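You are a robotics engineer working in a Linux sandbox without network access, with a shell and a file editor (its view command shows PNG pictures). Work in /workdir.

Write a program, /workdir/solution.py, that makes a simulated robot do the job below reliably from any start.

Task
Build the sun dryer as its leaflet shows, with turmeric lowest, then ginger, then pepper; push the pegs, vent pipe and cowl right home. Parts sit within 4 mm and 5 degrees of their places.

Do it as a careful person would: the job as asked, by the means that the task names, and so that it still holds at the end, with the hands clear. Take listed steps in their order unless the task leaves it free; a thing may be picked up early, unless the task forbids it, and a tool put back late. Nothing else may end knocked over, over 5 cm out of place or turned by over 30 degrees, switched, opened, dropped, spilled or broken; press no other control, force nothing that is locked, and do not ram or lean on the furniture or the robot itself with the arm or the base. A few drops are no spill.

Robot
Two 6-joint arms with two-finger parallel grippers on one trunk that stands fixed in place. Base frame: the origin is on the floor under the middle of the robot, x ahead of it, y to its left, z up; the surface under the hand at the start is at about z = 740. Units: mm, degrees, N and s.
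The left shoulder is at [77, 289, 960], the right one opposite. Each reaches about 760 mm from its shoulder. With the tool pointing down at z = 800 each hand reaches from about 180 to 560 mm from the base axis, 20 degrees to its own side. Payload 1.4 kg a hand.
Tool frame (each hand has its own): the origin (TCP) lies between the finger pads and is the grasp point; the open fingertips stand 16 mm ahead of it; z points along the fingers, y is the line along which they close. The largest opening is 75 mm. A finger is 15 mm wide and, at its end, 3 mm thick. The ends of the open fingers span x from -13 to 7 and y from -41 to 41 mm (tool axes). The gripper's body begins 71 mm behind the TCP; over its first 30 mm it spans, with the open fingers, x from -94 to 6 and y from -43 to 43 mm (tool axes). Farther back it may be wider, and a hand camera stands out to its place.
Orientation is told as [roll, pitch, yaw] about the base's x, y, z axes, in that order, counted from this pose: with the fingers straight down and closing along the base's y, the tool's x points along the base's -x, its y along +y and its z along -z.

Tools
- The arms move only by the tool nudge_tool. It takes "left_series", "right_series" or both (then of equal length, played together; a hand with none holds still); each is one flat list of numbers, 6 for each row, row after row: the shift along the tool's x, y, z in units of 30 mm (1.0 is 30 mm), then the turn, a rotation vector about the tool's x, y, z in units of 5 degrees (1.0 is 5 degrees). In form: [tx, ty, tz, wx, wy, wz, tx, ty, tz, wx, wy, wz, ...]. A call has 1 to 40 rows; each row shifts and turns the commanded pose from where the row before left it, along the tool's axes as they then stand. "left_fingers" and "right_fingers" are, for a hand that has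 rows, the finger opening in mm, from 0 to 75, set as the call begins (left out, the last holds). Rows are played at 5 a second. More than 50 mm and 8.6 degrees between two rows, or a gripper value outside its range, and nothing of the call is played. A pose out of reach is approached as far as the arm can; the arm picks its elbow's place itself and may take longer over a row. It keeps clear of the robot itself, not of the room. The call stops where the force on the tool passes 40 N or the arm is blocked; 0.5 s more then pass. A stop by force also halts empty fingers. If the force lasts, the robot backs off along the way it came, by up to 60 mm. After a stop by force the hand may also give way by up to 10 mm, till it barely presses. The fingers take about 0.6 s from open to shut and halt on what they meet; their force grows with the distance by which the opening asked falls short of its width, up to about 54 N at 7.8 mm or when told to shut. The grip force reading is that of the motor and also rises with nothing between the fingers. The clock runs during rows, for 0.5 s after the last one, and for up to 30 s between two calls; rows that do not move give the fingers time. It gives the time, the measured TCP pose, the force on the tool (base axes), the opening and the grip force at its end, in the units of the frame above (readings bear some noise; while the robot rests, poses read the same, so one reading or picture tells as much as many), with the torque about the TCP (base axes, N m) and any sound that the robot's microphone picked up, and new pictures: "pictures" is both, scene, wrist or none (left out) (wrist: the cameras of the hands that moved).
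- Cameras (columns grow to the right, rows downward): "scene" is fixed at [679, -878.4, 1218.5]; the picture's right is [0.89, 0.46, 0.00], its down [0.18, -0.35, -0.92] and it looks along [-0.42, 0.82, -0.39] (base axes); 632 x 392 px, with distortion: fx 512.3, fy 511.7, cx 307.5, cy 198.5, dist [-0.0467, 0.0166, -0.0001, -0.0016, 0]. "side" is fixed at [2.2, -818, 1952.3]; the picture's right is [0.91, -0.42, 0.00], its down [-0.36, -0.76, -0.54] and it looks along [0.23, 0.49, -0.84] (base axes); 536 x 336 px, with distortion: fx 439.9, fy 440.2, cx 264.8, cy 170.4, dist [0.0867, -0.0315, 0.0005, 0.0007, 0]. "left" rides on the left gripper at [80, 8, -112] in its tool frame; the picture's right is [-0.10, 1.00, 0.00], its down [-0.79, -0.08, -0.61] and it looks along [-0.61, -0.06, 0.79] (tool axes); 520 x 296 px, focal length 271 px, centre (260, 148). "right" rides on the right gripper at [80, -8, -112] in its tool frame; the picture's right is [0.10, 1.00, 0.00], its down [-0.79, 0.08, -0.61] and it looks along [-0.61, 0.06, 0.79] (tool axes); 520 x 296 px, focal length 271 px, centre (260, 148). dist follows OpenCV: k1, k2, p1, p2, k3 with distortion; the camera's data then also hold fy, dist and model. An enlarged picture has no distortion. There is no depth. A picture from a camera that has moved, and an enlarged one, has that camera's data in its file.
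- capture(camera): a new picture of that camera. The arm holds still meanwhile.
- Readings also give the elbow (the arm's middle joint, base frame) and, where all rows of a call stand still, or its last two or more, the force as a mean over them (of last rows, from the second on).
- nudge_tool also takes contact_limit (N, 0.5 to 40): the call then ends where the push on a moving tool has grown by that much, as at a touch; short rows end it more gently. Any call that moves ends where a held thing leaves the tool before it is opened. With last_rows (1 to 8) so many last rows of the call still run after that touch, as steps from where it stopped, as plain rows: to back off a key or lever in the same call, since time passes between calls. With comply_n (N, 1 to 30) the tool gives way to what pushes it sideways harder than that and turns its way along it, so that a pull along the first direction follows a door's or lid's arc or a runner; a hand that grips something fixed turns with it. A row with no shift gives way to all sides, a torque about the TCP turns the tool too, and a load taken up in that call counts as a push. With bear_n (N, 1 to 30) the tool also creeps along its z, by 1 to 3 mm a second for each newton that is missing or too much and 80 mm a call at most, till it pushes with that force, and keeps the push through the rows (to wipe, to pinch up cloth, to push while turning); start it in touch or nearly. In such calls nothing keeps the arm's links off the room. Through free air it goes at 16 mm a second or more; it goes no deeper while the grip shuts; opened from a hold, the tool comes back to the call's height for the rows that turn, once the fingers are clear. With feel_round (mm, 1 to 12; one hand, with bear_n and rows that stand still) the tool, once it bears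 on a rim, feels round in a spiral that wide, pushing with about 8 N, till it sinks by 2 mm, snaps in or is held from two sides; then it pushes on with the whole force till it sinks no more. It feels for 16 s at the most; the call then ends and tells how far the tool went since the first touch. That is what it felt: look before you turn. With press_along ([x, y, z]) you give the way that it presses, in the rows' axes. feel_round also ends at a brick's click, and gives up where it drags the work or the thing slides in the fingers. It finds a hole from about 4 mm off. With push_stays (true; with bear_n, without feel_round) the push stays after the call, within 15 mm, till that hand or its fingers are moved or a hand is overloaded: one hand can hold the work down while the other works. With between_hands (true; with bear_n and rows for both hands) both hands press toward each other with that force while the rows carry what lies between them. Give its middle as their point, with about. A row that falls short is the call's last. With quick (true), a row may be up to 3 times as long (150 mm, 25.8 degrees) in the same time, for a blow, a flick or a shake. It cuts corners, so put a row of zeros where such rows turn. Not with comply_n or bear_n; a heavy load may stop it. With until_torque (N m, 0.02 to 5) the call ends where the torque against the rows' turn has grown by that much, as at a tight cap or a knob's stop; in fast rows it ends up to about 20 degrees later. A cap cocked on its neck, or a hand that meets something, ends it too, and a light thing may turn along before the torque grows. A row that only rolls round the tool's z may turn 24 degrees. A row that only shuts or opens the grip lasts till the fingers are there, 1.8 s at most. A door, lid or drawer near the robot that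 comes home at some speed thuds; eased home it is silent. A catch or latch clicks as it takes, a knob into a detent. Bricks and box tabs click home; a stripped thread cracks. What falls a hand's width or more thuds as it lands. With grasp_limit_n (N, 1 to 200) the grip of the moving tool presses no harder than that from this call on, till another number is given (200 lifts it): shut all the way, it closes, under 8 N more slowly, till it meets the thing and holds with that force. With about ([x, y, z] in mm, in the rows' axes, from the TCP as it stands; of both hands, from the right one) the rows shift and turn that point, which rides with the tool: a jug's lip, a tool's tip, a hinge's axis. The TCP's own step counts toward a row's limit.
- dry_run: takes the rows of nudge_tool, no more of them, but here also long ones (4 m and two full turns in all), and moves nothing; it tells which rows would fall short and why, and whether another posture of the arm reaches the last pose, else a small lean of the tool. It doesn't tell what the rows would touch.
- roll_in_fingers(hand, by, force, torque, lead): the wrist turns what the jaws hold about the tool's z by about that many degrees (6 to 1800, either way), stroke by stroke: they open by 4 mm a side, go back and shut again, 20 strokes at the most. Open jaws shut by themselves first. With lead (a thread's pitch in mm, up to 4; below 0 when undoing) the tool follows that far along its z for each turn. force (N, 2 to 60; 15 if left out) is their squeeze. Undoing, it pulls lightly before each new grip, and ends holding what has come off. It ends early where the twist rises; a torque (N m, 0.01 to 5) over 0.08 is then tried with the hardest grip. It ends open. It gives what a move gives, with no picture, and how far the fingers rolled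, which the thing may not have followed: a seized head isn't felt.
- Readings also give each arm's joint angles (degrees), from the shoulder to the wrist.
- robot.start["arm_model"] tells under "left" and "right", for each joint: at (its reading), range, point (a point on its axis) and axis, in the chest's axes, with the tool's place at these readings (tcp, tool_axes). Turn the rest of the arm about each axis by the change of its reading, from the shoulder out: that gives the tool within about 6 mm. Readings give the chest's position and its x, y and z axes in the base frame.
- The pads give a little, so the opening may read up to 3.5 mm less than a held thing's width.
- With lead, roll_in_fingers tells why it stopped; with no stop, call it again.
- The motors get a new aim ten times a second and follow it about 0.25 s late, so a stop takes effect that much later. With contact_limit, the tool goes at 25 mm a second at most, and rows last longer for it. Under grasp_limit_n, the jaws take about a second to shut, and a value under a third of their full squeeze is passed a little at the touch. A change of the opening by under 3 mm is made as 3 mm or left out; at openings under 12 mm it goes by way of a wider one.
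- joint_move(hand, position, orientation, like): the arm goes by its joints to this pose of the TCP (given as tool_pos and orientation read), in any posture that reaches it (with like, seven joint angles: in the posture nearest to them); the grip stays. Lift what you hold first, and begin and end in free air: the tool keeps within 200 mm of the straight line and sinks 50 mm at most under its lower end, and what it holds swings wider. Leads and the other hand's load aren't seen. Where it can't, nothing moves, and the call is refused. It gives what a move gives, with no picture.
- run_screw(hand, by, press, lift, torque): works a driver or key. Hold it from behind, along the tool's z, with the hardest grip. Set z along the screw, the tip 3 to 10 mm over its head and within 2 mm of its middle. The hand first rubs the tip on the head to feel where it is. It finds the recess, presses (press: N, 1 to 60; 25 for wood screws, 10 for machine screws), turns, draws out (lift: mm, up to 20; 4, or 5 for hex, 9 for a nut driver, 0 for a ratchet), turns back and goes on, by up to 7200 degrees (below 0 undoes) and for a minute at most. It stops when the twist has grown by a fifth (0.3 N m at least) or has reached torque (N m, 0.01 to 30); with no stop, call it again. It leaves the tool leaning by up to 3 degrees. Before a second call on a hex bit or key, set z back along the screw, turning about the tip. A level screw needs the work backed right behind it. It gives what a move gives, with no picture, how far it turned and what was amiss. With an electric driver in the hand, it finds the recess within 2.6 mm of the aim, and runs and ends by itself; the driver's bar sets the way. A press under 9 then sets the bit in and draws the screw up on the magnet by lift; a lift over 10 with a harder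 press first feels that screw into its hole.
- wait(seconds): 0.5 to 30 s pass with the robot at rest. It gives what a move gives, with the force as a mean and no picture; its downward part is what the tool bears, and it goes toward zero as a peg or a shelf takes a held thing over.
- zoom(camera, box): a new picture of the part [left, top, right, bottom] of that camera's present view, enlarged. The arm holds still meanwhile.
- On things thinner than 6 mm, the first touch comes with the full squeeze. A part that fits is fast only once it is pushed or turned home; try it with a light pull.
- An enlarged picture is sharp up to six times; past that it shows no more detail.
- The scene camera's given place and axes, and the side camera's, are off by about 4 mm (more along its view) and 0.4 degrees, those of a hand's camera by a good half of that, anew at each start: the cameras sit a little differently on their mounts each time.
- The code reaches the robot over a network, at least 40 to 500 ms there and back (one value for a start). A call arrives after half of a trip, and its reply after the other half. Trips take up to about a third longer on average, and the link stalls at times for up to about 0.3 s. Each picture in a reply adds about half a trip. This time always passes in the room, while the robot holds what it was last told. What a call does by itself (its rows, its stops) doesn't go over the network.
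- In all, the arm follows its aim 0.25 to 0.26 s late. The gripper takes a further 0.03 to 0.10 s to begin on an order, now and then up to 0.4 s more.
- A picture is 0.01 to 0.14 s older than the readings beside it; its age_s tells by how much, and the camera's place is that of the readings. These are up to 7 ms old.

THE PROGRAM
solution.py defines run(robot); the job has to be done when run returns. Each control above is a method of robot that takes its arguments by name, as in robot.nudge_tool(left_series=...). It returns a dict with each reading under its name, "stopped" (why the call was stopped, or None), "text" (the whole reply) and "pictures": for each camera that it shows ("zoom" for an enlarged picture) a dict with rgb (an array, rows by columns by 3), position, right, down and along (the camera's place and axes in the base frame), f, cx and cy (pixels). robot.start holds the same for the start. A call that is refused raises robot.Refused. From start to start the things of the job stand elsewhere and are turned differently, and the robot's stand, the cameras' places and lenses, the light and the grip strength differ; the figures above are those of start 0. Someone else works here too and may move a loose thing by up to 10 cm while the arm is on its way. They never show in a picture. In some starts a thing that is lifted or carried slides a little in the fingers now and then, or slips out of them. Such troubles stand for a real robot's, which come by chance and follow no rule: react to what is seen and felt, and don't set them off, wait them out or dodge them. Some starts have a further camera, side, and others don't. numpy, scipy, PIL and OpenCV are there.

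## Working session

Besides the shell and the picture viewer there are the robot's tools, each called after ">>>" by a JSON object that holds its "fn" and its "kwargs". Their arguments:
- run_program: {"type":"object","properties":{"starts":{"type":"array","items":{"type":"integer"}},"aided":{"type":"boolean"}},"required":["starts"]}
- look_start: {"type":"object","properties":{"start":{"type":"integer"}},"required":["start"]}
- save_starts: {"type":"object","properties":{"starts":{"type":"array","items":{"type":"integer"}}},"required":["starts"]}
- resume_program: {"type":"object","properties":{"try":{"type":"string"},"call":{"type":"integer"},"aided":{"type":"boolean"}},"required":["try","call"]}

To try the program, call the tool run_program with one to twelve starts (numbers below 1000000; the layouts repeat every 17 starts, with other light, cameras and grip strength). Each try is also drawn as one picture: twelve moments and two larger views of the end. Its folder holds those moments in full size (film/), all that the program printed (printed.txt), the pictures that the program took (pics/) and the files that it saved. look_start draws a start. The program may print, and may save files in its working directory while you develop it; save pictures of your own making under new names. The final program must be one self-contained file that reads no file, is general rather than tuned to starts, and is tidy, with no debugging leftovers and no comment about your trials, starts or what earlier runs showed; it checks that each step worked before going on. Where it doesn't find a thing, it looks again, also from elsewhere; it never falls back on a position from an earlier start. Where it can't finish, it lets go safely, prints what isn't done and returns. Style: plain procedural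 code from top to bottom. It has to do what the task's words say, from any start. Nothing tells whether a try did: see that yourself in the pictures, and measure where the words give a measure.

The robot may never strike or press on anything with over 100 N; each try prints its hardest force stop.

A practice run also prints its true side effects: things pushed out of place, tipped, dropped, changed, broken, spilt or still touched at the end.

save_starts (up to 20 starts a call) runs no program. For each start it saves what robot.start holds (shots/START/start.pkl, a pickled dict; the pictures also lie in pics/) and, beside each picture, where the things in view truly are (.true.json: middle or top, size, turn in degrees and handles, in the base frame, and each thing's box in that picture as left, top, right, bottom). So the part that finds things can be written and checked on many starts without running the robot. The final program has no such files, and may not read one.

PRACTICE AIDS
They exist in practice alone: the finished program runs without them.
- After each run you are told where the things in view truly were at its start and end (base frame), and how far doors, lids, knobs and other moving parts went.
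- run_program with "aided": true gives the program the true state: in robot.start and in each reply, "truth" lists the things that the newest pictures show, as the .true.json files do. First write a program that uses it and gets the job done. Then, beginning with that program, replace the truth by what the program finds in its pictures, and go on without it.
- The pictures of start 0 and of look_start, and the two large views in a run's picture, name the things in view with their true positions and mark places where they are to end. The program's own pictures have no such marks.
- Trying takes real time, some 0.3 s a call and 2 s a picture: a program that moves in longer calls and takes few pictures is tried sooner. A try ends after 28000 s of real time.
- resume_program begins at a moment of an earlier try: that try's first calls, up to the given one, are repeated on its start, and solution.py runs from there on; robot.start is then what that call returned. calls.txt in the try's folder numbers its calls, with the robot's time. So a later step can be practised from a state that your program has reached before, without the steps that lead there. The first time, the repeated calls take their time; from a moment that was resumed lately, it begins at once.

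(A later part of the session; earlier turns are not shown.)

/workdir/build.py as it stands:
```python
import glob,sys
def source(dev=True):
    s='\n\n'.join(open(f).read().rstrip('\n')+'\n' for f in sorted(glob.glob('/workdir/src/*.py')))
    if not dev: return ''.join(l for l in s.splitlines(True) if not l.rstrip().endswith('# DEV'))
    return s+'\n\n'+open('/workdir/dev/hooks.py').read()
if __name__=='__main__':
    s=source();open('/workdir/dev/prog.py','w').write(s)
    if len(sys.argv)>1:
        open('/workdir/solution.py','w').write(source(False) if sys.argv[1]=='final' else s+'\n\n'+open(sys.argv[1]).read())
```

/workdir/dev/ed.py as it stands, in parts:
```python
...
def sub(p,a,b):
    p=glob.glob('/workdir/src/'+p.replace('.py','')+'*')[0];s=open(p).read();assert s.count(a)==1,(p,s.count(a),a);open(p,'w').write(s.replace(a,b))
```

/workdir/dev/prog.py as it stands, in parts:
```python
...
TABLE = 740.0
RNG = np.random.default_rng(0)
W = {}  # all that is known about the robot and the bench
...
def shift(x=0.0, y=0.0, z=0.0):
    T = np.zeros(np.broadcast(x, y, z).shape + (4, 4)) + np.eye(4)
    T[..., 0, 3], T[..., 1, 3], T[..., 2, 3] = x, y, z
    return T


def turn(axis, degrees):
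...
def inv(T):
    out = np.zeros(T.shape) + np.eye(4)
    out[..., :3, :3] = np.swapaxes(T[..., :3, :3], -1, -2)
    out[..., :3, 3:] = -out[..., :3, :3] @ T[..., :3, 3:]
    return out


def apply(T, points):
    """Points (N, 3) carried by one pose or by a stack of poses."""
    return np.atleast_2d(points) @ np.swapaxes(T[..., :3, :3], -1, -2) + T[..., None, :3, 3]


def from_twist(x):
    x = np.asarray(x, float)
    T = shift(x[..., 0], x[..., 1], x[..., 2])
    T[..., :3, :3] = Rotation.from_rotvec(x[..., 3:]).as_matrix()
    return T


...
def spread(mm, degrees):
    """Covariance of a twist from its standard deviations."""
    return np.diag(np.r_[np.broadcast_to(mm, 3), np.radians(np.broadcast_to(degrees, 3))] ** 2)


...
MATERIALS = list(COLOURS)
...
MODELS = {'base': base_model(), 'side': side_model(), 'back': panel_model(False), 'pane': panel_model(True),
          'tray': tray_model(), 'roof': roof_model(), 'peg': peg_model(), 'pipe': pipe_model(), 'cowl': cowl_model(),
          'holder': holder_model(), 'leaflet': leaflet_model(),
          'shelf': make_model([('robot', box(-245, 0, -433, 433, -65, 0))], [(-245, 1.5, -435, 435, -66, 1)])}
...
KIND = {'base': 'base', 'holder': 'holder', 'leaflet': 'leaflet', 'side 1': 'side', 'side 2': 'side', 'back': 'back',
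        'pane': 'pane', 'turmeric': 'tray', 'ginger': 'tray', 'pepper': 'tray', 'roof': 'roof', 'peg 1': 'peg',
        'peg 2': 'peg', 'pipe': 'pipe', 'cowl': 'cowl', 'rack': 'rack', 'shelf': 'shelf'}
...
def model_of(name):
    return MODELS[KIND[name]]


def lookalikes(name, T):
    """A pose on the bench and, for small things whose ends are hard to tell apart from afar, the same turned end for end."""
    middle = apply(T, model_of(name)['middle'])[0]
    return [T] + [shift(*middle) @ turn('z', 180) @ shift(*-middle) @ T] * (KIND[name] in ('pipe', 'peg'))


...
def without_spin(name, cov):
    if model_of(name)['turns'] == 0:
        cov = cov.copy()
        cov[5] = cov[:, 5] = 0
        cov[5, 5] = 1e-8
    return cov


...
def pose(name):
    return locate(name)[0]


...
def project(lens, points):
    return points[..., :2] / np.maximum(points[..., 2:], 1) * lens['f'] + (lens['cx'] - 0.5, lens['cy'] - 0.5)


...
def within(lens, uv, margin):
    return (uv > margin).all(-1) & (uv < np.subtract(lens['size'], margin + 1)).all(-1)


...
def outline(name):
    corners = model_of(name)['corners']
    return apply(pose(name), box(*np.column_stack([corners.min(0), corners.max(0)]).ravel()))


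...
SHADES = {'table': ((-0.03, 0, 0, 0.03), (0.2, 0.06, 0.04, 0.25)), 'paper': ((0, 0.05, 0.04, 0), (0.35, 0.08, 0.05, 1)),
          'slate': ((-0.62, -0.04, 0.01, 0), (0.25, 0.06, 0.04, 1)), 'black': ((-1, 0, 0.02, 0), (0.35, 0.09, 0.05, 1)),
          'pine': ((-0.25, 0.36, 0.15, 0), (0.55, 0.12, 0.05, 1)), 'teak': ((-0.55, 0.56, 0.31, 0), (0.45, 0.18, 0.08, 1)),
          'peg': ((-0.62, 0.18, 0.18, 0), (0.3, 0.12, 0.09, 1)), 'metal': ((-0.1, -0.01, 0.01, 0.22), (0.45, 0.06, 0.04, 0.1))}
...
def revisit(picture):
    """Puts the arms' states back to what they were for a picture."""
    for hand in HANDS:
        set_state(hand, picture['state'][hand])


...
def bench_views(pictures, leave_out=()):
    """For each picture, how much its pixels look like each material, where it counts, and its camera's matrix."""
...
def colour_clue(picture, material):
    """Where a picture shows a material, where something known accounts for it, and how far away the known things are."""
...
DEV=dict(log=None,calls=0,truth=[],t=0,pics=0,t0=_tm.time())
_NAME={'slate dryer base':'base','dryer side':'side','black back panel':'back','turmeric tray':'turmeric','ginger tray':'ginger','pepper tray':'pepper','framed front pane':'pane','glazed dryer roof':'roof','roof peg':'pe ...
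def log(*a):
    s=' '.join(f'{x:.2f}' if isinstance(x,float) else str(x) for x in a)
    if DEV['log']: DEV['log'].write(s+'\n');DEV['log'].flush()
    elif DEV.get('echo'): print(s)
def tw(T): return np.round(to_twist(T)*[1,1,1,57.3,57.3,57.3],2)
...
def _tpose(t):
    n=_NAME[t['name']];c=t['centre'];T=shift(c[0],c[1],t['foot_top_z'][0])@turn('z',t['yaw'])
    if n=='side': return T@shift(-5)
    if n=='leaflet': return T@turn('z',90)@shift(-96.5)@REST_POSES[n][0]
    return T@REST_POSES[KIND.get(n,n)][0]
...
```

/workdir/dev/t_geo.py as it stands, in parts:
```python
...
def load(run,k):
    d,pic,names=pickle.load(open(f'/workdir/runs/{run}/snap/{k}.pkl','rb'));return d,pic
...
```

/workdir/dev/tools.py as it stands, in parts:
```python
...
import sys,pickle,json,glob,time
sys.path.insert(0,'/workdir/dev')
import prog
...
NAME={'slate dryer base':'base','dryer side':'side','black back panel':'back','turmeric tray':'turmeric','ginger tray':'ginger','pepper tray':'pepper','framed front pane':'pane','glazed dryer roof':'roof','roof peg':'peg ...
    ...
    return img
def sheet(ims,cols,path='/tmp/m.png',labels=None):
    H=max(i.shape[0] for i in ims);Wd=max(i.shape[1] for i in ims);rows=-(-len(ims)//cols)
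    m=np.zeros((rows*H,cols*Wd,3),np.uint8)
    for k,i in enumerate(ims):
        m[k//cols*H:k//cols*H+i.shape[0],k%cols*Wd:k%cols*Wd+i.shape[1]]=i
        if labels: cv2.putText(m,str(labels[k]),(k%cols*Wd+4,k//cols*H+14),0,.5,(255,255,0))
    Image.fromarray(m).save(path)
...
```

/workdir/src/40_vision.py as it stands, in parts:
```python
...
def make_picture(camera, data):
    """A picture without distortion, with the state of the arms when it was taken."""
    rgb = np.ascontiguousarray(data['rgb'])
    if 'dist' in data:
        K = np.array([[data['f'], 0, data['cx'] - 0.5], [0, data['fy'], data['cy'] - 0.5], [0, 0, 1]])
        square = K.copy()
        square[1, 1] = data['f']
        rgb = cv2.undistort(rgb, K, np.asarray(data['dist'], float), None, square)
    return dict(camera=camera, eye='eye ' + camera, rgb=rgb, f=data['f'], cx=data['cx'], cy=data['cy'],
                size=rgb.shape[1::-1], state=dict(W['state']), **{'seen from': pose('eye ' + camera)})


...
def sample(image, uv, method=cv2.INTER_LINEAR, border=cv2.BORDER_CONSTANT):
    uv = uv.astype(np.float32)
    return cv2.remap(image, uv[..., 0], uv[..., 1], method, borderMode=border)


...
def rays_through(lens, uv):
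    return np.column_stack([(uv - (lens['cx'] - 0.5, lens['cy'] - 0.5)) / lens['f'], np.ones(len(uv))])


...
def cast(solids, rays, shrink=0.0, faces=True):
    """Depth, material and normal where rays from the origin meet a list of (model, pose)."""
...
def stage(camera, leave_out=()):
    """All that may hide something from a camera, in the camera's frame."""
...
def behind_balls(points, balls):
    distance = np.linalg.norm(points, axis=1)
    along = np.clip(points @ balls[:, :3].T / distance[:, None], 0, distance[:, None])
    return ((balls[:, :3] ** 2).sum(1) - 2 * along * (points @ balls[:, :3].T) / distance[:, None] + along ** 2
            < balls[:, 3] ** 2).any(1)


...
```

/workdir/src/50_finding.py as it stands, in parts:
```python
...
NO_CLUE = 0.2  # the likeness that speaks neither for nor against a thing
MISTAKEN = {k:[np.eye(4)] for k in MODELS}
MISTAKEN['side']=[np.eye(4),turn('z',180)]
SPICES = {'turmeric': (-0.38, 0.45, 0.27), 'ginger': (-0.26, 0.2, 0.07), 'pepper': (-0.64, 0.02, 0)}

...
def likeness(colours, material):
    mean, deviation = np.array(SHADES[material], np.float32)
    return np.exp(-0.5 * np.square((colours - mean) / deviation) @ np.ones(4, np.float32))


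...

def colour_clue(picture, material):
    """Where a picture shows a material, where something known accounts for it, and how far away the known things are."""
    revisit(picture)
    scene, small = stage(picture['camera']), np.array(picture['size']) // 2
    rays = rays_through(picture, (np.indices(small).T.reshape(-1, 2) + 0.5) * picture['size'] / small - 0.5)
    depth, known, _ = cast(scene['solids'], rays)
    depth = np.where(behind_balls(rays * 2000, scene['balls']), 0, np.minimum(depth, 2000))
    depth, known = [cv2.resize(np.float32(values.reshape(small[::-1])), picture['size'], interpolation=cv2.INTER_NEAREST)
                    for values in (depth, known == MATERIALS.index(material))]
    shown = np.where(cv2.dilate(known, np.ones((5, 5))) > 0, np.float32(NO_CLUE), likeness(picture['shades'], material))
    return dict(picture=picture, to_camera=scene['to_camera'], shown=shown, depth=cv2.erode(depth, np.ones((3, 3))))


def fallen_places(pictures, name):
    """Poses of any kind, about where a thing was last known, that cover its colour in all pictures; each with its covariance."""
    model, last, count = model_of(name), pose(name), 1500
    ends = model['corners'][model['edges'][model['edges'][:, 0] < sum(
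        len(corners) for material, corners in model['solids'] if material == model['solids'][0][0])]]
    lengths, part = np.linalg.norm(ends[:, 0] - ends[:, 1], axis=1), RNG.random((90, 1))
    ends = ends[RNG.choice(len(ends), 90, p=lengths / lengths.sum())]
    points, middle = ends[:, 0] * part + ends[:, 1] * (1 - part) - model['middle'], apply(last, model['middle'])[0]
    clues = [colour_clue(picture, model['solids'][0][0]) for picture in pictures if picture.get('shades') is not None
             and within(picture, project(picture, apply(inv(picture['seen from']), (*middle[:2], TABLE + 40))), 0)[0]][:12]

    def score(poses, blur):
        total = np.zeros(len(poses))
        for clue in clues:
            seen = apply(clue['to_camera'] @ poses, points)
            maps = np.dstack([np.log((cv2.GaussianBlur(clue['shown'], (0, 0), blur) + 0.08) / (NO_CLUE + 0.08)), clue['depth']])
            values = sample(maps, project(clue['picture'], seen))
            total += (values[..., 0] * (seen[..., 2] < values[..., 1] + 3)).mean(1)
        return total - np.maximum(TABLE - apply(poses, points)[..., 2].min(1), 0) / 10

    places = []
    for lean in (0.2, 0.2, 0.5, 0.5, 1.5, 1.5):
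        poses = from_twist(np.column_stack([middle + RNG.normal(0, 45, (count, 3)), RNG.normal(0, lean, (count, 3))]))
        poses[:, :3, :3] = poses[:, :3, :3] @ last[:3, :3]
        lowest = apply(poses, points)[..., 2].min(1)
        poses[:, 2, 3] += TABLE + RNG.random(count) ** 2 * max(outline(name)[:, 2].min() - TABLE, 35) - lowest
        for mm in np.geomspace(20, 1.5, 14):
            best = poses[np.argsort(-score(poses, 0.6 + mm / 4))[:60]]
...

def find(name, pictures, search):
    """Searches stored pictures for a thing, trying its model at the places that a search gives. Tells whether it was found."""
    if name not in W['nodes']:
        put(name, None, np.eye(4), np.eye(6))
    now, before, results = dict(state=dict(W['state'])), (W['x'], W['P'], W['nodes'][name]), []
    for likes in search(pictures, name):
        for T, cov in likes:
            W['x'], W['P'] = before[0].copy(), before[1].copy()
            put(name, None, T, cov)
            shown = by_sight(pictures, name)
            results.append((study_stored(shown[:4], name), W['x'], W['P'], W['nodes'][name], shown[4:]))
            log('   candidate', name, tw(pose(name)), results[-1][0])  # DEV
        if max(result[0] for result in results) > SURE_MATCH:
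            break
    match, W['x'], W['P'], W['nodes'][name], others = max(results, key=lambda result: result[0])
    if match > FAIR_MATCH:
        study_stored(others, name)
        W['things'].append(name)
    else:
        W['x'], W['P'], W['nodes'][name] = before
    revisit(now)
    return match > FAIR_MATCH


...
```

View /workdir/runs/038_start128/film.png

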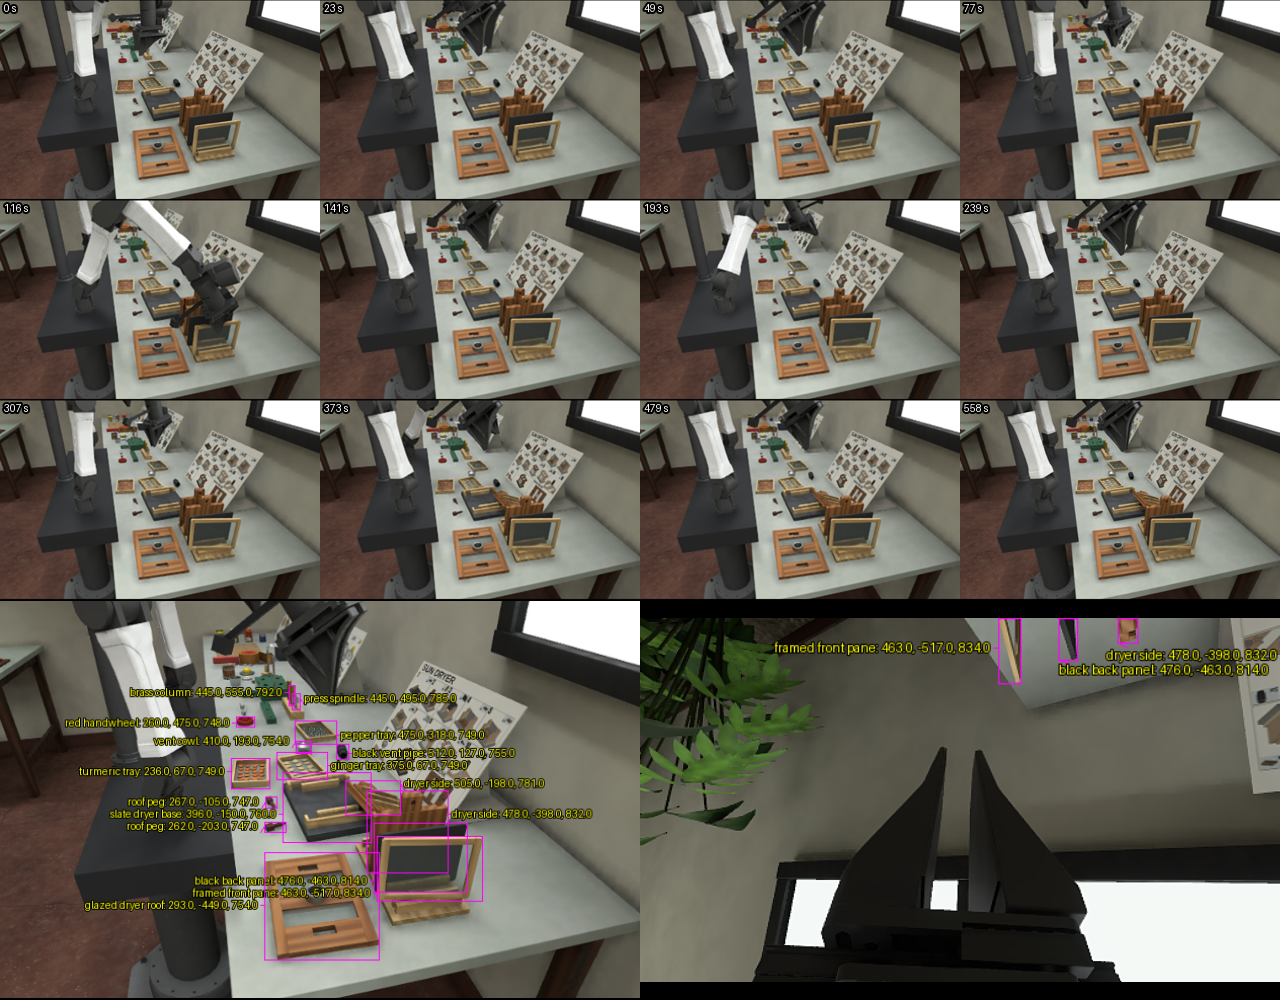

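```bash
cd /workdir; cat dev/tools.py; cat > dev/t_fall.py <<'E'
import sys,pickle,time;sys.path.insert(0,'/workdir/dev')
from prog import *
import prog
from tools import overlay,sheet
d,P,truth,name=pickle.load(open(sys.argv[1],'rb'));W.update(d)
print(name,[(t['centre'],t['yaw'],t['tilt'],t['foot_top_z']) for t in truth if prog._NAME.get(t['name'])==name.split()[0]],len(P),apply(pose(name),model_of(name)['middle']))
bench_views(P)
mid=np.array([t['centre'] for t in truth if prog._NAME.get(t['name'])==name.split()[0]][0])
ims=[]
for p in P:
    revisit(p);c=apply(inv(pose(p['eye'])),mid);uv=project(p,c)[0]
    if not within(p,uv,0) or p.get('shades') is None: continue
    cl=colour_clue(p,model_of(name)['solids'][0][0])
    x,y=int(np.clip(uv[0]-100,0,p['size'][0]-200)),int(np.clip(uv[1]-90,0,p['size'][1]-180))
    ims.append(np.vstack([p['rgb'][y:y+180,x:x+200],np.repeat(np.uint8(255*cl['shown'][y:y+180,x:x+200,None]),3,2)]))
print(len(ims))
while len(ims)%6: ims.append(ims[0]*0)
cv2.imwrite('/tmp/m.png',np.vstack([np.hstack(ims[k:k+6]) for k in range(0,len(ims),6)])[...,::-1])
E
python3 dev/t_fall.py runs/038_start128/seek_0171_side1.pkl; cp /tmp/m.png /tmp/m1.png;  python3 dev/t_fall.py runs/038_start128/seek_0082_pane.pkl; python3 -c "
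import cv2,numpy as np
cv2.imwrite('/tmp/m.png',np.vstack([cv2.imread('/tmp/m1.png'),cv2.imread('/tmp/m.png')]))"
```

```text
import os
os.environ['OPENBLAS_NUM_THREADS']='1'
import sys,pickle,json,glob,time
sys.path.insert(0,'/workdir/dev')
import prog
from prog import *
from PIL import Image
np.set_printoptions(precision=2,suppress=True,linewidth=170)
NAME={'slate dryer base':'base','dryer side':'side','black back panel':'back','turmeric tray':'turmeric','ginger tray':'ginger','pepper tray':'pepper','framed front pane':'pane','glazed dryer roof':'roof','roof peg':'peg','black vent pipe':'pipe','vent cowl':'cowl','panel holder':'holder','sun dryer leaflet':'leaflet'}
def tpose(t):
    n=NAME[t['name']];c=t['centre'];T=shift(c[0],c[1],t['foot_top_z'][0])@turn('z',t['yaw'])
    if n=='side': return T@shift(-5)
    if n=='leaflet': return T@turn('z',90)@shift(-96.5)@REST_POSES[n][0]
    return T@REST_POSES[KIND.get(n,n)][0]
def layout(s):
    th={}
    for f in sorted(glob.glob(f'/workdir/shots/{s%17}/pics/*.true.json')):
        for t in json.load(open(f))['things']:
            if t['name'] in NAME: th[(t['name'],tuple(t['centre']))]=t
    out={}
    for t in sorted(th.values(),key=lambda t:-t['centre'][1]):
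        n=NAME[t['name']]
        if n in('side','peg'): n+=' 2' if n+' 1' in out else ' 1'
        out[n]=tpose(t)
    if 'holder' not in out: out['holder']=out['side 1']@inv(IN_HOLDER['side 1'])
    return out
def start_of(s): return pickle.load(open(f'/workdir/shots/{s}/start.pkl','rb'))
def set_truth(s,mm=.4,deg=.3):
    for n,T in layout(s).items():
        put(n,None,T,level_spread(n,T,mm,deg));W['things'].append(n)
def overlay(pic,names=None,scale=2,gamma=1):
    img=cv2.resize(pic['rgb'],None,fx=scale,fy=scale,interpolation=cv2.INTER_CUBIC)
    if gamma!=1: img=(255*(img/255.)**gamma).astype(np.uint8)
    for n in names or W['things']:
        S=edge_samples(pic,model_of(n),relative(n,pic['eye'])[0],stage(pic['camera'],[n]))
        for u,nn in zip(S['uv'],S['normal']):
            t=np.array([nn[1],-nn[0]])*.7
            a,b=[tuple(int(round(v)) for v in (((u+w*t)+.5)*scale-.5)*16) for w in(-1,1)]
            cv2.line(img,a,b,(0,255,0),1,cv2.LINE_AA,4)
    return img
def sheet(ims,cols,path='/tmp/m.png',labels=None):
    H=max(i.shape[0] for i in ims);Wd=max(i.shape[1] for i in ims);rows=-(-len(ims)//cols)
    m=np.zeros((rows*H,cols*Wd,3),np.uint8)
    for k,i in enumerate(ims):
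        m[k//cols*H:k//cols*H+i.shape[0],k%cols*Wd:k%cols*Wd+i.shape[1]]=i
        if labels: cv2.putText(m,str(labels[k]),(k%cols*Wd+4,k//cols*H+14),0,.5,(255,255,0))
    Image.fromarray(m).save(path)
def load_survey(s):
    f=sorted(glob.glob(f'/workdir/runs/*_start{s}/survey.pkl'))[-1]
    d,pics,truth=pickle.load(open(f,'rb'));W.clear();W.update(d);return pics,truth
side 1 [([505.0, -198.0, 781.0], 6.0, 90, [740.0, 823.0]), ([478.0, -398.0, 832.0], 88.0, 0, [752.0, 912.0])] 15 [[ 419.19 -307.8   897.18]]
12
pane [([463.0, -517.0, 834.0], -12.0, 0, [772.0, 896.0])] 15 [[ 459.18 -519.12  931.25]]
6
```

View /tmp/m.png

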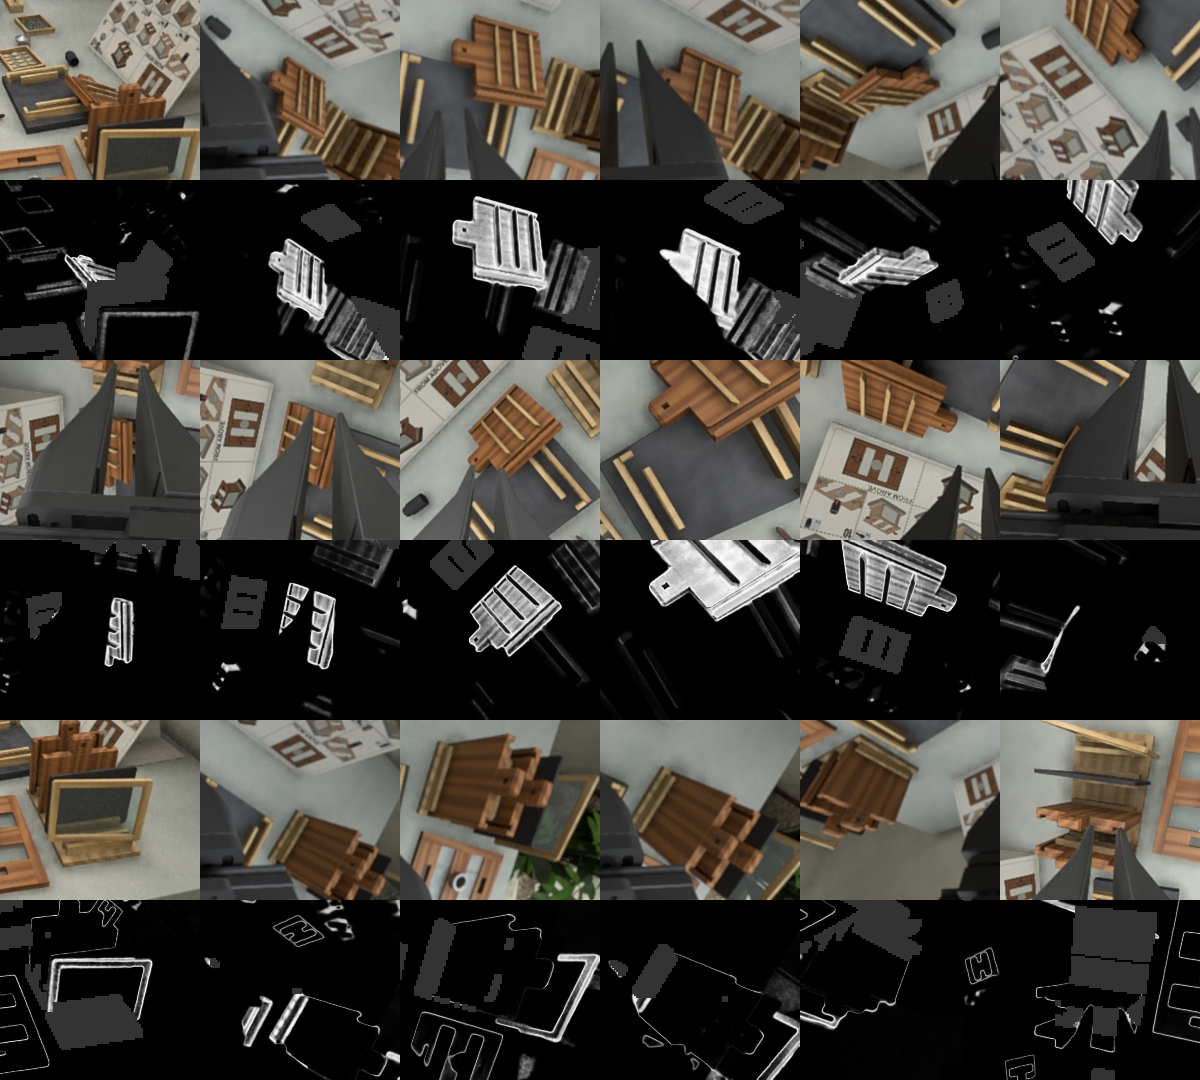

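```bash
cd /workdir; sed -n 347,412p runs/038_start128/log.txt | cut -c1-200 | grep -v "capture\|nudge"
```

```text
    truth pane in base [-370.31  -52.45   94.58] est [-446.04  -60.26   62.76] yaw -12.00 est -13.40 tilt 0 [772.0, 896.0] [156.0, 6.0, 124.0]
PLAN cowl right 6.63 base [ -2.57  -4.45  23.13 -71.6  124.01  26.06]
== checkpoint cowl call 82 cpu 21 wall 232
    snap 85
      fit right f271 ginger m0.96 n156 w1.2 d1.2mm 0.0deg
      fit right f271 pepper m0.86 n228 w0.4 d1.0mm 0.2deg
  [86] 225s zoom camera=right box=[164, 24, 337, 122]
    snap 86
      fit right f815 cowl m0.33 n161 w3.8 d3.6mm 0.1deg
      fit right f815 cowl m0.94 n176 w30.8 d8.3mm 0.2deg
  place cowl [0.94] (np.float64(9.453974472055515), np.float64(0.11661768759108836))
SETBACK cowl the cowl was not where it had been seen
  lead [0. 0. 0. 0. 0. 0.]
PLAN side 1 right 18.10 base [  -1.74   -0.    149.85 -179.33    0.    -15.69]
== checkpoint side 1 call 120 cpu 22 wall 329
    snap 122
      fit right f271 side 2 m1.00 n33 w0.6 d1.6mm 0.1deg
      fit right f271 base m0.97 n370 w0.3 d0.6mm 0.0deg
      fit right f271 holder m0.94 n37 w0.4 d0.4mm 0.0deg
      fit right f271 peg 2 m0.95 n55 w0.3 d0.4mm 0.0deg
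      fit right f271 roof m0.92 n128 w0.4 d0.3mm 0.0deg
      fit right f271 leaflet m0.87 n326 w0.4 d0.9mm 0.1deg
      fit right f271 shelf m0.74 n44 w0.6 d0.4mm 0.2deg
  [123] 326s zoom camera=right box=[133, 0, 372, 136]
    snap 123
      fit right f590 side 1 m0.84 n475 w1.6 d0.5mm 0.2deg
  place side 1 [0.84] (np.float64(0.5524233846899055), np.float64(0.14072661706027859))
```

```bash
cd /workdir; cat dev/ed.py; python3 - <<'E'
import re
s=open('src/50_finding.py').read()
a=s.index('def colour_clue');b=s.index('def find(name')
new='''def colour_clue(picture, material):
    """How much each pixel speaks for a material that no known thing accounts for, and how far away the known things are."""
    revisit(picture)
    scene, small = stage(picture['camera']), np.array(picture['size']) // 2
    rays = rays_through(picture, (np.indices(small).T.reshape(-1, 2) + 0.5) * picture['size'] / small - 0.5)
    depth, known, _ = cast(scene['solids'], rays)
    depth = np.where(behind_balls(rays * 2000, scene['balls']), 0, np.minimum(depth, 2000))
    depth, known = [cv2.resize(np.float32(values.reshape(small[::-1])), picture['size'], interpolation=cv2.INTER_NEAREST)
                    for values in (depth, known == MATERIALS.index(material))]
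    odds = np.log((likeness(picture['shades'], material) + 0.08) / (NO_CLUE + 0.08)) * (1 - cv2.dilate(known, np.ones((5, 5))))
    return dict(picture=picture, to_camera=scene['to_camera'], odds=odds, depth=cv2.erode(depth, np.ones((3, 3))))


def skin(model, count):
    """Points spread over those faces of a model that are of its main material, from its middle; and their normals."""
    found = []
    for view in from_twist(RNG.normal(0, 2, (40, 6))):
        T = shift(z=5000) @ view @ shift(*-model['middle'])
        rays = np.column_stack([RNG.uniform(-1, 1, (200, 2)) * model['radius'] / 5000, np.ones(200)])
        depth, material, normal = cast([(model, T)], rays)
        hit = np.isfinite(depth) & (material == model['materials'][0])
        found += list(np.hstack([apply(inv(T), rays[hit] * depth[hit, None]) - model['middle'], normal[hit] @ T[:3, :3]]))
    return np.hsplit(RNG.permutation(found)[:count], 2)


def coverage(clues, poses, points, normals, mm):
    """For each pose of a skin, how much it covers of what speaks for it, with the clues blurred by some mm."""
    total = np.zeros(len(poses))
    for clue in clues:
        T = clue['to_camera'] @ poses
        seen, blur = apply(T, points), 0.5 + mm * clue['picture']['f'] / max(np.median(T[:, 2, 3]), 150)
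        facing = -((normals @ np.swapaxes(T[:, :3, :3], 1, 2)) * seen).sum(2) / np.linalg.norm(seen, axis=2)
        values = sample(np.dstack([cv2.GaussianBlur(clue['odds'], (0, 0), blur), clue['depth']]), project(clue['picture'], seen))
        total += (values[..., 0] * np.maximum(facing, 0) * (seen[..., 2] < values[..., 1] + 3)).mean(1)
    return total


def fallen_places(pictures, name):
    """Poses of any kind, about where a thing was last known, that cover its colour in all pictures; each with its covariance."""
    model, last, count, found = model_of(name), pose(name), 3000, []
    middle, (points, normals) = apply(last, model['middle'])[0], skin(model, 140)
    clues = [colour_clue(picture, model['solids'][0][0]) for picture in pictures[:14] if picture.get('shades') is not None]
    for lean in (0.15, 0.15, 0.5, 0.5, 2, 2, 2):
        poses = from_twist(np.column_stack([middle + RNG.normal(0, 30 + 25 * lean, (count, 3)), RNG.normal(0, lean, (count, 3))]))
        poses[:, :3, :3] = poses[:, :3, :3] @ last[:3, :3]
        poses[:, 2, 3] += TABLE + RNG.random(count) ** 2 * max(outline(name)[:, 2].min() - TABLE, 35) - apply(poses, points)[..., 2].min(1)
        for mm in np.geomspace(25, 1.5, 18):
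            scores = coverage(clues, poses, points, normals, mm / 4) - np.maximum(TABLE - apply(poses, points)[..., 2].min(1), 0) / 30
            best = poses[np.argsort(-scores)[:40]]
            steps = RNG.normal(0, mm, (400, 6)) * np.repeat([0.8, 1.4 / model['radius']], 3) * RNG.random((400, 1))
            poses = np.concatenate([best, best[(40 * RNG.random(400) ** 2).astype(int)] @ from_twist(steps)])
        found.append((scores.max(), poses[0]))
        log('   fallen', lean, scores.max(), tw(poses[0]))  # DEV
    cov = without_spin(name, spread(3, 200 / model['radius']))
    return [[(T @ like @ shift(*-model['middle']), cov) for like in MISTAKEN.get(KIND[name], [np.eye(4)])]
            for _, T in sorted(found, key=lambda place: -place[0])[:3]]


'''
s=s[:a]+new+s[b:]
s=s.replace("""MISTAKEN = {k:[np.eye(4)] for k in MODELS}
MISTAKEN['side']=[np.eye(4),turn('z',180)]
""","""# Turns about a thing's middle that its colour alone doesn't give away.
MISTAKEN = {'side': [np.eye(4), turn('z', 180) @ shift(10)], 'pipe': turn('x', [0, 180]), 'peg': turn('z', [0, 180]),
            'cowl': turn('x', [0, 180])}
""")
open('src/50_finding.py','w').write(s)
s=open('src/40_vision.py').read()
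s=s.replace(", **{'seen from': pose('eye ' + camera)})",")")
open('src/40_vision.py','w').write(s)
E
python3 build.py; cat > dev/t_fall.py <<'E'
import sys;sys.path.insert(0,'/workdir/dev')
from tools import *
for f in sys.argv[1:]:
    d,P,truth,name=pickle.load(open(f,'rb'));W.clear();W.update(d)
    print(f,[(t['centre'],t['yaw'],t['tilt'],t['foot_top_z']) for t in truth if NAME.get(t['name'])==name.split()[0]],len(P),apply(pose(name),model_of(name)['middle']))
    bench_views(P);prog.log=lambda *a:print(*a) if a[0].strip() in('fallen','candidate') else None;t=time.time()
    print(find(name,P,fallen_places),apply(pose(name),model_of(name)['middle']),time.time()-t)
E
python3 dev/t_fall.py runs/038_start128/seek_*
```

```text
import glob
def sub(p,a,b):
    p=glob.glob('/workdir/src/'+p.replace('.py','')+'*')[0];s=open(p).read();assert s.count(a)==1,(p,s.count(a),a);open(p,'w').write(s.replace(a,b))
runs/038_start128/seek_0082_pane.pkl [([463.0, -517.0, 834.0], -12.0, 0, [772.0, 896.0])] 15 [[ 459.18 -519.12  931.25]]
   fallen 0.15 0.3032290343725913 [ 457.66 -514.07  837.45   -0.24   -1.34  -13.09]
   fallen 0.15 0.30263878378209147 [ 457.71 -514.16  837.89   -0.03   -0.5   -13.54]
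   fallen 0.5 0.3033521741527524 [ 457.93 -514.05  837.43   -0.03   -1.4   -13.38]
   fallen 0.5 0.30293083328074943 [ 458.05 -513.86  837.42    0.23   -1.09  -13.02]
   fallen 2 0.030680913606921045 [ 434.85 -503.52  817.04  -26.61    5.96   40.62]
   fallen 2 0.14617201387907783 [ 463.81 -541.64  822.63   43.85   -8.55    0.52]
   fallen 2 0.30260746974443214 [ 457.72 -514.11  837.62   -0.05   -0.64  -13.49]
   candidate pane [ 458.16 -515.95  771.67   -0.06    0.01  -11.96] 0.7885655317030451
True [[ 458.16 -515.9   833.58]] 13.23114800453186
runs/038_start128/seek_0171_side1.pkl [([505.0, -198.0, 781.0], 6.0, 90, [740.0, 823.0]), ([478.0, -398.0, 832.0], 88.0, 0, [752.0, 912.0])] 15 [[ 419.19 -307.8   897.18]]
   fallen 0.15 1.3212869419989572 [ 481.56 -225.27  789.32   75.99   32.11 -139.68]
   fallen 0.15 1.3138377618567052 [ 478.24 -225.05  791.13   75.39   30.58 -142.55]
   fallen 0.5 1.4258481481496894 [ 478.   -209.41  776.39   99.26    9.94 -140.63]
   fallen 0.5 1.423966077140714 [ 479.11 -209.12  774.15  104.5    11.16 -140.77]
   fallen 2 1.9075241803974556 [ 499.06 -197.12  783.31  -77.29  -52.07  -44.69]
   fallen 2 1.6705132177854334 [ 485.02 -215.68  775.78   14.95  -70.59   14.07]
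   fallen 2 1.4834699358351113 [ 494.15 -201.93  768.11  -64.15   86.38   87.14]
   candidate side 1 [ 504.85 -277.53  777.14  -76.24  -54.14  -46.18] 0.8734704248216153
   candidate side 1 [ 504.93 -277.67  776.03  -60.67   85.43   91.41] 0.8342382431735552
True [[ 499.02 -197.82  781.22]] 12.61477780342102
runs/038_start128/seek_0220_pipe.pkl [([512.0, 127.0, 755.0], -9.0, 90, [738.0, 772.0])] 15 [[464.45 -13.17 823.49]]
   fallen 0.15 2.042908253795176 [ 440.57 -123.59  767.45   56.6   -85.76  132.11]
   fallen 0.15 2.0425660753833466 [ 440.46 -123.31  767.42   63.56  -85.32  129.3 ]
   fallen 0.5 2.045914593632417 [ 439.93 -118.34  764.44   72.64  -81.01  134.91]
   fallen 0.5 2.042478881728402 [ 440.31 -122.93  767.21   64.08  -75.56  130.15]
   fallen 2 2.0757478575562778 [ 447.47 -124.03  767.26  -71.84  -80.65  -37.56]
   fallen 2 2.0418853689227063 [ 441.33 -122.4   765.69   57.86  -86.01  132.46]
   fallen 2 2.075367584265501 [ 447.82 -123.97  767.32  -71.85  -79.65  -38.01]
   candidate pipe [ 456.95 -148.32  774.28  -71.84  -80.65  -37.56] 0.2904853786615415
   candidate pipe [437.99 -99.74 760.25  74.22 -37.79  81.14] 0.3361320493942261
   candidate pipe [ 457.12 -148.42  773.98  -71.85  -79.65  -38.01] 0.3338895142928606
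   candidate pipe [438.52 -99.51 760.65  74.75 -38.29  80.24] 0.3347609965724133
   candidate pipe [423.85 -97.44 758.65  72.64 -81.01 134.91] 0.1765012428587354
   candidate pipe [ 456.02 -139.24  770.23   -8.39 -111.68  -67.07] 0.22906370556099115
False [[464.45 -13.17 823.49]] 12.666654348373413
```

```bash
cd /workdir; python3 - <<'E'
import sys;sys.path.insert(0,'dev')
from ed import sub
sub('50_finding','''# Turns about a thing's middle that its colour alone doesn't give away.
MISTAKEN = {'side': [np.eye(4), turn('z', 180) @ shift(10)], 'pipe': turn('x', [0, 180]), 'peg': turn('z', [0, 180]),
            'cowl': turn('x', [0, 180])}
''','''FLIPS = np.concatenate([turn(axis, [90, 180, 270]) for axis in 'xyz'])
''')
sub('50_finding','''    depth, known = [cv2.resize(np.float32(values.reshape(small[::-1])), picture['size'], interpolation=cv2.INTER_NEAREST)
                    for values in (depth, known == MATERIALS.index(material))]
    odds = np.log((likeness(picture['shades'], material) + 0.08) / (NO_CLUE + 0.08)) * (1 - cv2.dilate(known, np.ones((5, 5))))
''','''    depth, known = [cv2.resize(np.float32(values.reshape(small[::-1])), picture['size'], interpolation=cv2.INTER_NEAREST)
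                    for values in (depth, known)]
    rival = np.max([likeness(picture['shades'], other) * cv2.dilate(np.uint8(known == MATERIALS.index(other)), np.ones((5, 5)))
                    for other in SHADES if other != 'table'], 0)
    odds = np.log((likeness(picture['shades'], material) + 0.08) / (np.maximum(rival, NO_CLUE) + 0.08))
''')
sub('50_finding','''            poses = np.concatenate([best, best[(40 * RNG.random(400) ** 2).astype(int)] @ from_twist(steps)])
''','''            parents = np.concatenate([best[(40 * RNG.random(400 - 10 * len(FLIPS)) ** 2).astype(int)], *[best[0] @ FLIPS] * 10])
            poses = np.concatenate([best, parents @ from_twist(steps)])
''')
sub('50_finding','''    cov = without_spin(name, spread(3, 200 / model['radius']))
    return [[(T @ like @ shift(*-model['middle']), cov) for like in MISTAKEN.get(KIND[name], [np.eye(4)])]
            for _, T in sorted(found, key=lambda place: -place[0])[:3]]
''','''    for _, T in sorted(found, key=lambda place: -place[0])[:3]:
        yield [(like, without_spin(name, spread(3, 200 / model['radius']))) for like in lookalikes(name, T @ shift(*-model['middle']))]
''')
E
python3 build.py; python3 dev/t_fall.py runs/038_start128/seek_*
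```

```text
runs/038_start128/seek_0082_pane.pkl [([463.0, -517.0, 834.0], -12.0, 0, [772.0, 896.0])] 15 [[ 459.18 -519.12  931.25]]
   fallen 0.15 0.4874911266939624 [ 458.25 -515.81  835.17   19.68  178.65    0.6 ]
   fallen 0.15 0.48777468610418545 [ 458.22 -515.86  835.2    19.76  178.62    0.59]
   fallen 0.5 0.1468874405016071 [ 459.21 -548.54  812.99  -11.7   160.61   55.37]
   fallen 0.5 0.486756780109692 [ 458.13 -515.68  835.16   19.58  178.39    0.73]
   fallen 2 0.021484980576461712 [ 411.18 -455.24  802.95  -10.94   -4.86   69.26]
   fallen 2 0.0 [ 383.87 -832.29  889.47 -108.33   66.9   -92.16]
   fallen 2 0.10970858145935107 [ 550.66 -834.36  786.95  114.61    1.62   10.  ]
   candidate pane [ 457.6  -516.38  895.87  -18.8  -179.01    0.09] 0.7886797403300358
True [[ 457.52 -516.44  833.77]] 13.304577589035034
runs/038_start128/seek_0171_side1.pkl [([505.0, -198.0, 781.0], 6.0, 90, [740.0, 823.0]), ([478.0, -398.0, 832.0], 88.0, 0, [752.0, 912.0])] 15 [[ 419.19 -307.8   897.18]]
   fallen 0.15 2.236177949920273 [ 476.16 -216.05  768.37  101.49   18.46 -134.49]
   fallen 0.15 2.3919733929680276 [ 498.2  -233.27  758.24   52.6    79.08  -71.35]
   fallen 0.5 2.328006496523251 [ 485.1  -214.31  761.73  106.88   15.53 -137.05]
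   fallen 0.5 2.3236781311652526 [ 485.05 -214.72  761.2   106.79   16.09 -137.09]
   fallen 2 2.334042239924725 [ 485.53 -215.27  761.46  106.7    15.5  -137.05]
   fallen 2 2.3939540988297927 [ 498.82 -232.54  758.     53.54   79.23  -70.05]
   fallen 2 2.3351555863519686 [ 485.33 -214.97  760.94  106.78   15.07 -137.09]
   candidate side 1 [ 484.28 -153.74  759.82   53.54   79.23  -70.05] 0.5015621647064598
   candidate side 1 [ 487.91 -157.53  759.9    55.24   81.76  -73.81] 0.5511005214817776
   candidate side 1 [ 562.69 -199.51  746.77  106.78   15.07 -137.09] 0.4669211890103586
True [[ 497.47 -236.6   756.53]] 12.983566761016846
runs/038_start128/seek_0220_pipe.pkl [([512.0, 127.0, 755.0], -9.0, 90, [738.0, 772.0])] 15 [[464.45 -13.17 823.49]]
   fallen 0.15 0.13713685539460294 [425.43 -57.22 753.8  105.03 -11.21 -96.82]
   fallen 0.15 2.5774472956847703 [506.32 129.29 754.65 -88.49  16.84  -2.28]
   fallen 0.5 2.552127192864397 [506.37 129.17 754.58 -89.29  -0.13 -15.93]
   fallen 0.5 2.278891041038643 [ 504.92  126.97  756.23   50.2   109.78 -102.44]
   fallen 2 2.5772000694411723 [506.09 128.9  754.64 -88.56  16.84  -2.98]
   fallen 2 2.5577821599742303 [506.74 130.12 754.42 -89.98   8.88 -10.88]
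   fallen 2 2.56998425734661 [506.18 128.94 754.54 -87.74  18.54  -0.93]
   candidate pipe [501.29 102.18 755.44 -90.22  15.45  -0.57] 0.8779484223441634
   candidate pipe [ 509.44  156.15  757.58   14.79  127.58 -120.23] 0.708450240514643
True [[506.04 128.96 754.4 ]] 12.206895351409912
```

```bash
cd /workdir; cat > /tmp/t.py <<'E'
import sys;sys.path.insert(0,'/workdir/dev')
from tools import *
d,P,truth,name=pickle.load(open('runs/038_start128/seek_0171_side1.pkl','rb'));W.clear();W.update(d);bench_views(P)
m=model_of(name);clues=[colour_clue(p,'teak') for p in P if p.get('shades') is not None]
f=lambda v:from_twist(np.array(v)/[1,1,1,57.3,57.3,57.3])
T=np.array([f([504.85,-277.53,777.14,-76.24,-54.14,-46.18])@shift(*m['middle']),f([498.82,-232.54,758.,53.54,79.23,-70.05]),f([485.53,-215.27,761.46,106.7,15.5,-137.05])])
for n in(140,140,1000):
    p,nn=skin(m,n);print(coverage(clues,T,p,nn,.4),coverage(clues,T,p,nn,3),coverage(clues,T,p,nn,6))
for c in clues: print(coverage([c],T,p,nn,.4))
E
python3 /tmp/t.py
```

```text
[1.25 1.32 1.45] [1.1  1.27 1.3 ] [0.9  1.15 1.13]
[1.35 1.02 1.24] [1.19 0.99 1.2 ] [1.02 0.95 1.13]
[1.18 1.17 1.29] [1.04 1.14 1.26] [0.87 1.02 1.17]
[ 0.06 -0.01  0.02]
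[0. 0. 0.]
[0. 0. 0.]
[0.09 0.13 0.13]
[0.2  0.23 0.2 ]
[0.11 0.17 0.16]
[0.11 0.07 0.08]
[0.09 0.11 0.1 ]
[0.04 0.05 0.05]
[0.06 0.05 0.08]
[0.16 0.13 0.19]
[ 0.   -0.02 -0.  ]
[0.15 0.21 0.15]
[0.11 0.08 0.14]
[ 0.   -0.03 -0.02]
```

```bash
cd /workdir; cat >> /tmp/t.py <<'E'
for k in range(6):
    p,nn=skin(m,140);print(np.round([(nn[:,0]>.9).mean(),(nn[:,0]<-.9).mean(),np.linalg.norm(nn,axis=1).mean()],2),p.min(0),p.max(0),coverage(clues,T,p,nn,.4))
prog.log=lambda *a:print(*a)
L=list(fallen_places(P,name));print(coverage(clues,np.array([l[0][0]@shift(*m['middle']) for l in L]),p,nn,.4))
E
python3 /tmp/t.py | tail -14
```

```text
[0.2  0.62 1.  ] [-12.98 -70.   -80.  ] [ 3.03 70.   80.  ] [0.76 1.71 1.85]
[0.25 0.41 1.  ] [-12.98 -70.   -80.  ] [ 3.03 70.   79.39] [1.21 0.95 1.31]
[0.26 0.48 1.  ] [-12.98 -70.   -80.  ] [ 3.03 70.   80.  ] [1.01 1.14 1.47]
[0.26 0.49 1.  ] [-12.98 -70.   -80.  ] [ 3.03 70.   69.19] [1.11 1.13 1.08]
[0.31 0.37 1.  ] [-12.98 -70.   -80.  ] [ 3.03 70.   80.  ] [1.12 0.81 1.08]
[0.31 0.48 1.  ] [-12.98 -70.   -80.  ] [ 3.03 70.   80.  ] [1.33 1.25 1.41]
   fallen 0.15 1.5766925129696 [ 485.8  -216.95  774.88   96.77    3.25 -142.42]
   fallen 0.15 1.5597740083135072 [ 482.47 -216.04  781.89   95.97   11.8  -142.11]
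   fallen 0.5 1.8915990836116066 [ 496.05 -197.07  771.93  -63.72   86.83   91.3 ]
   fallen 0.5 1.6002826202549627 [ 494.97 -210.97  770.65   93.4    18.2  -135.27]
   fallen 2 1.894325968511355 [ 495.55 -196.86  772.94  -63.09   87.37   91.75]
   fallen 2 1.8923053052267726 [ 495.91 -197.25  772.51  -63.18   86.66   92.1 ]
   fallen 2 1.6289350669191633 [ 497.32 -209.12  772.27  -20.66  110.28   33.89]
[1.71 1.74 1.7 ]
```

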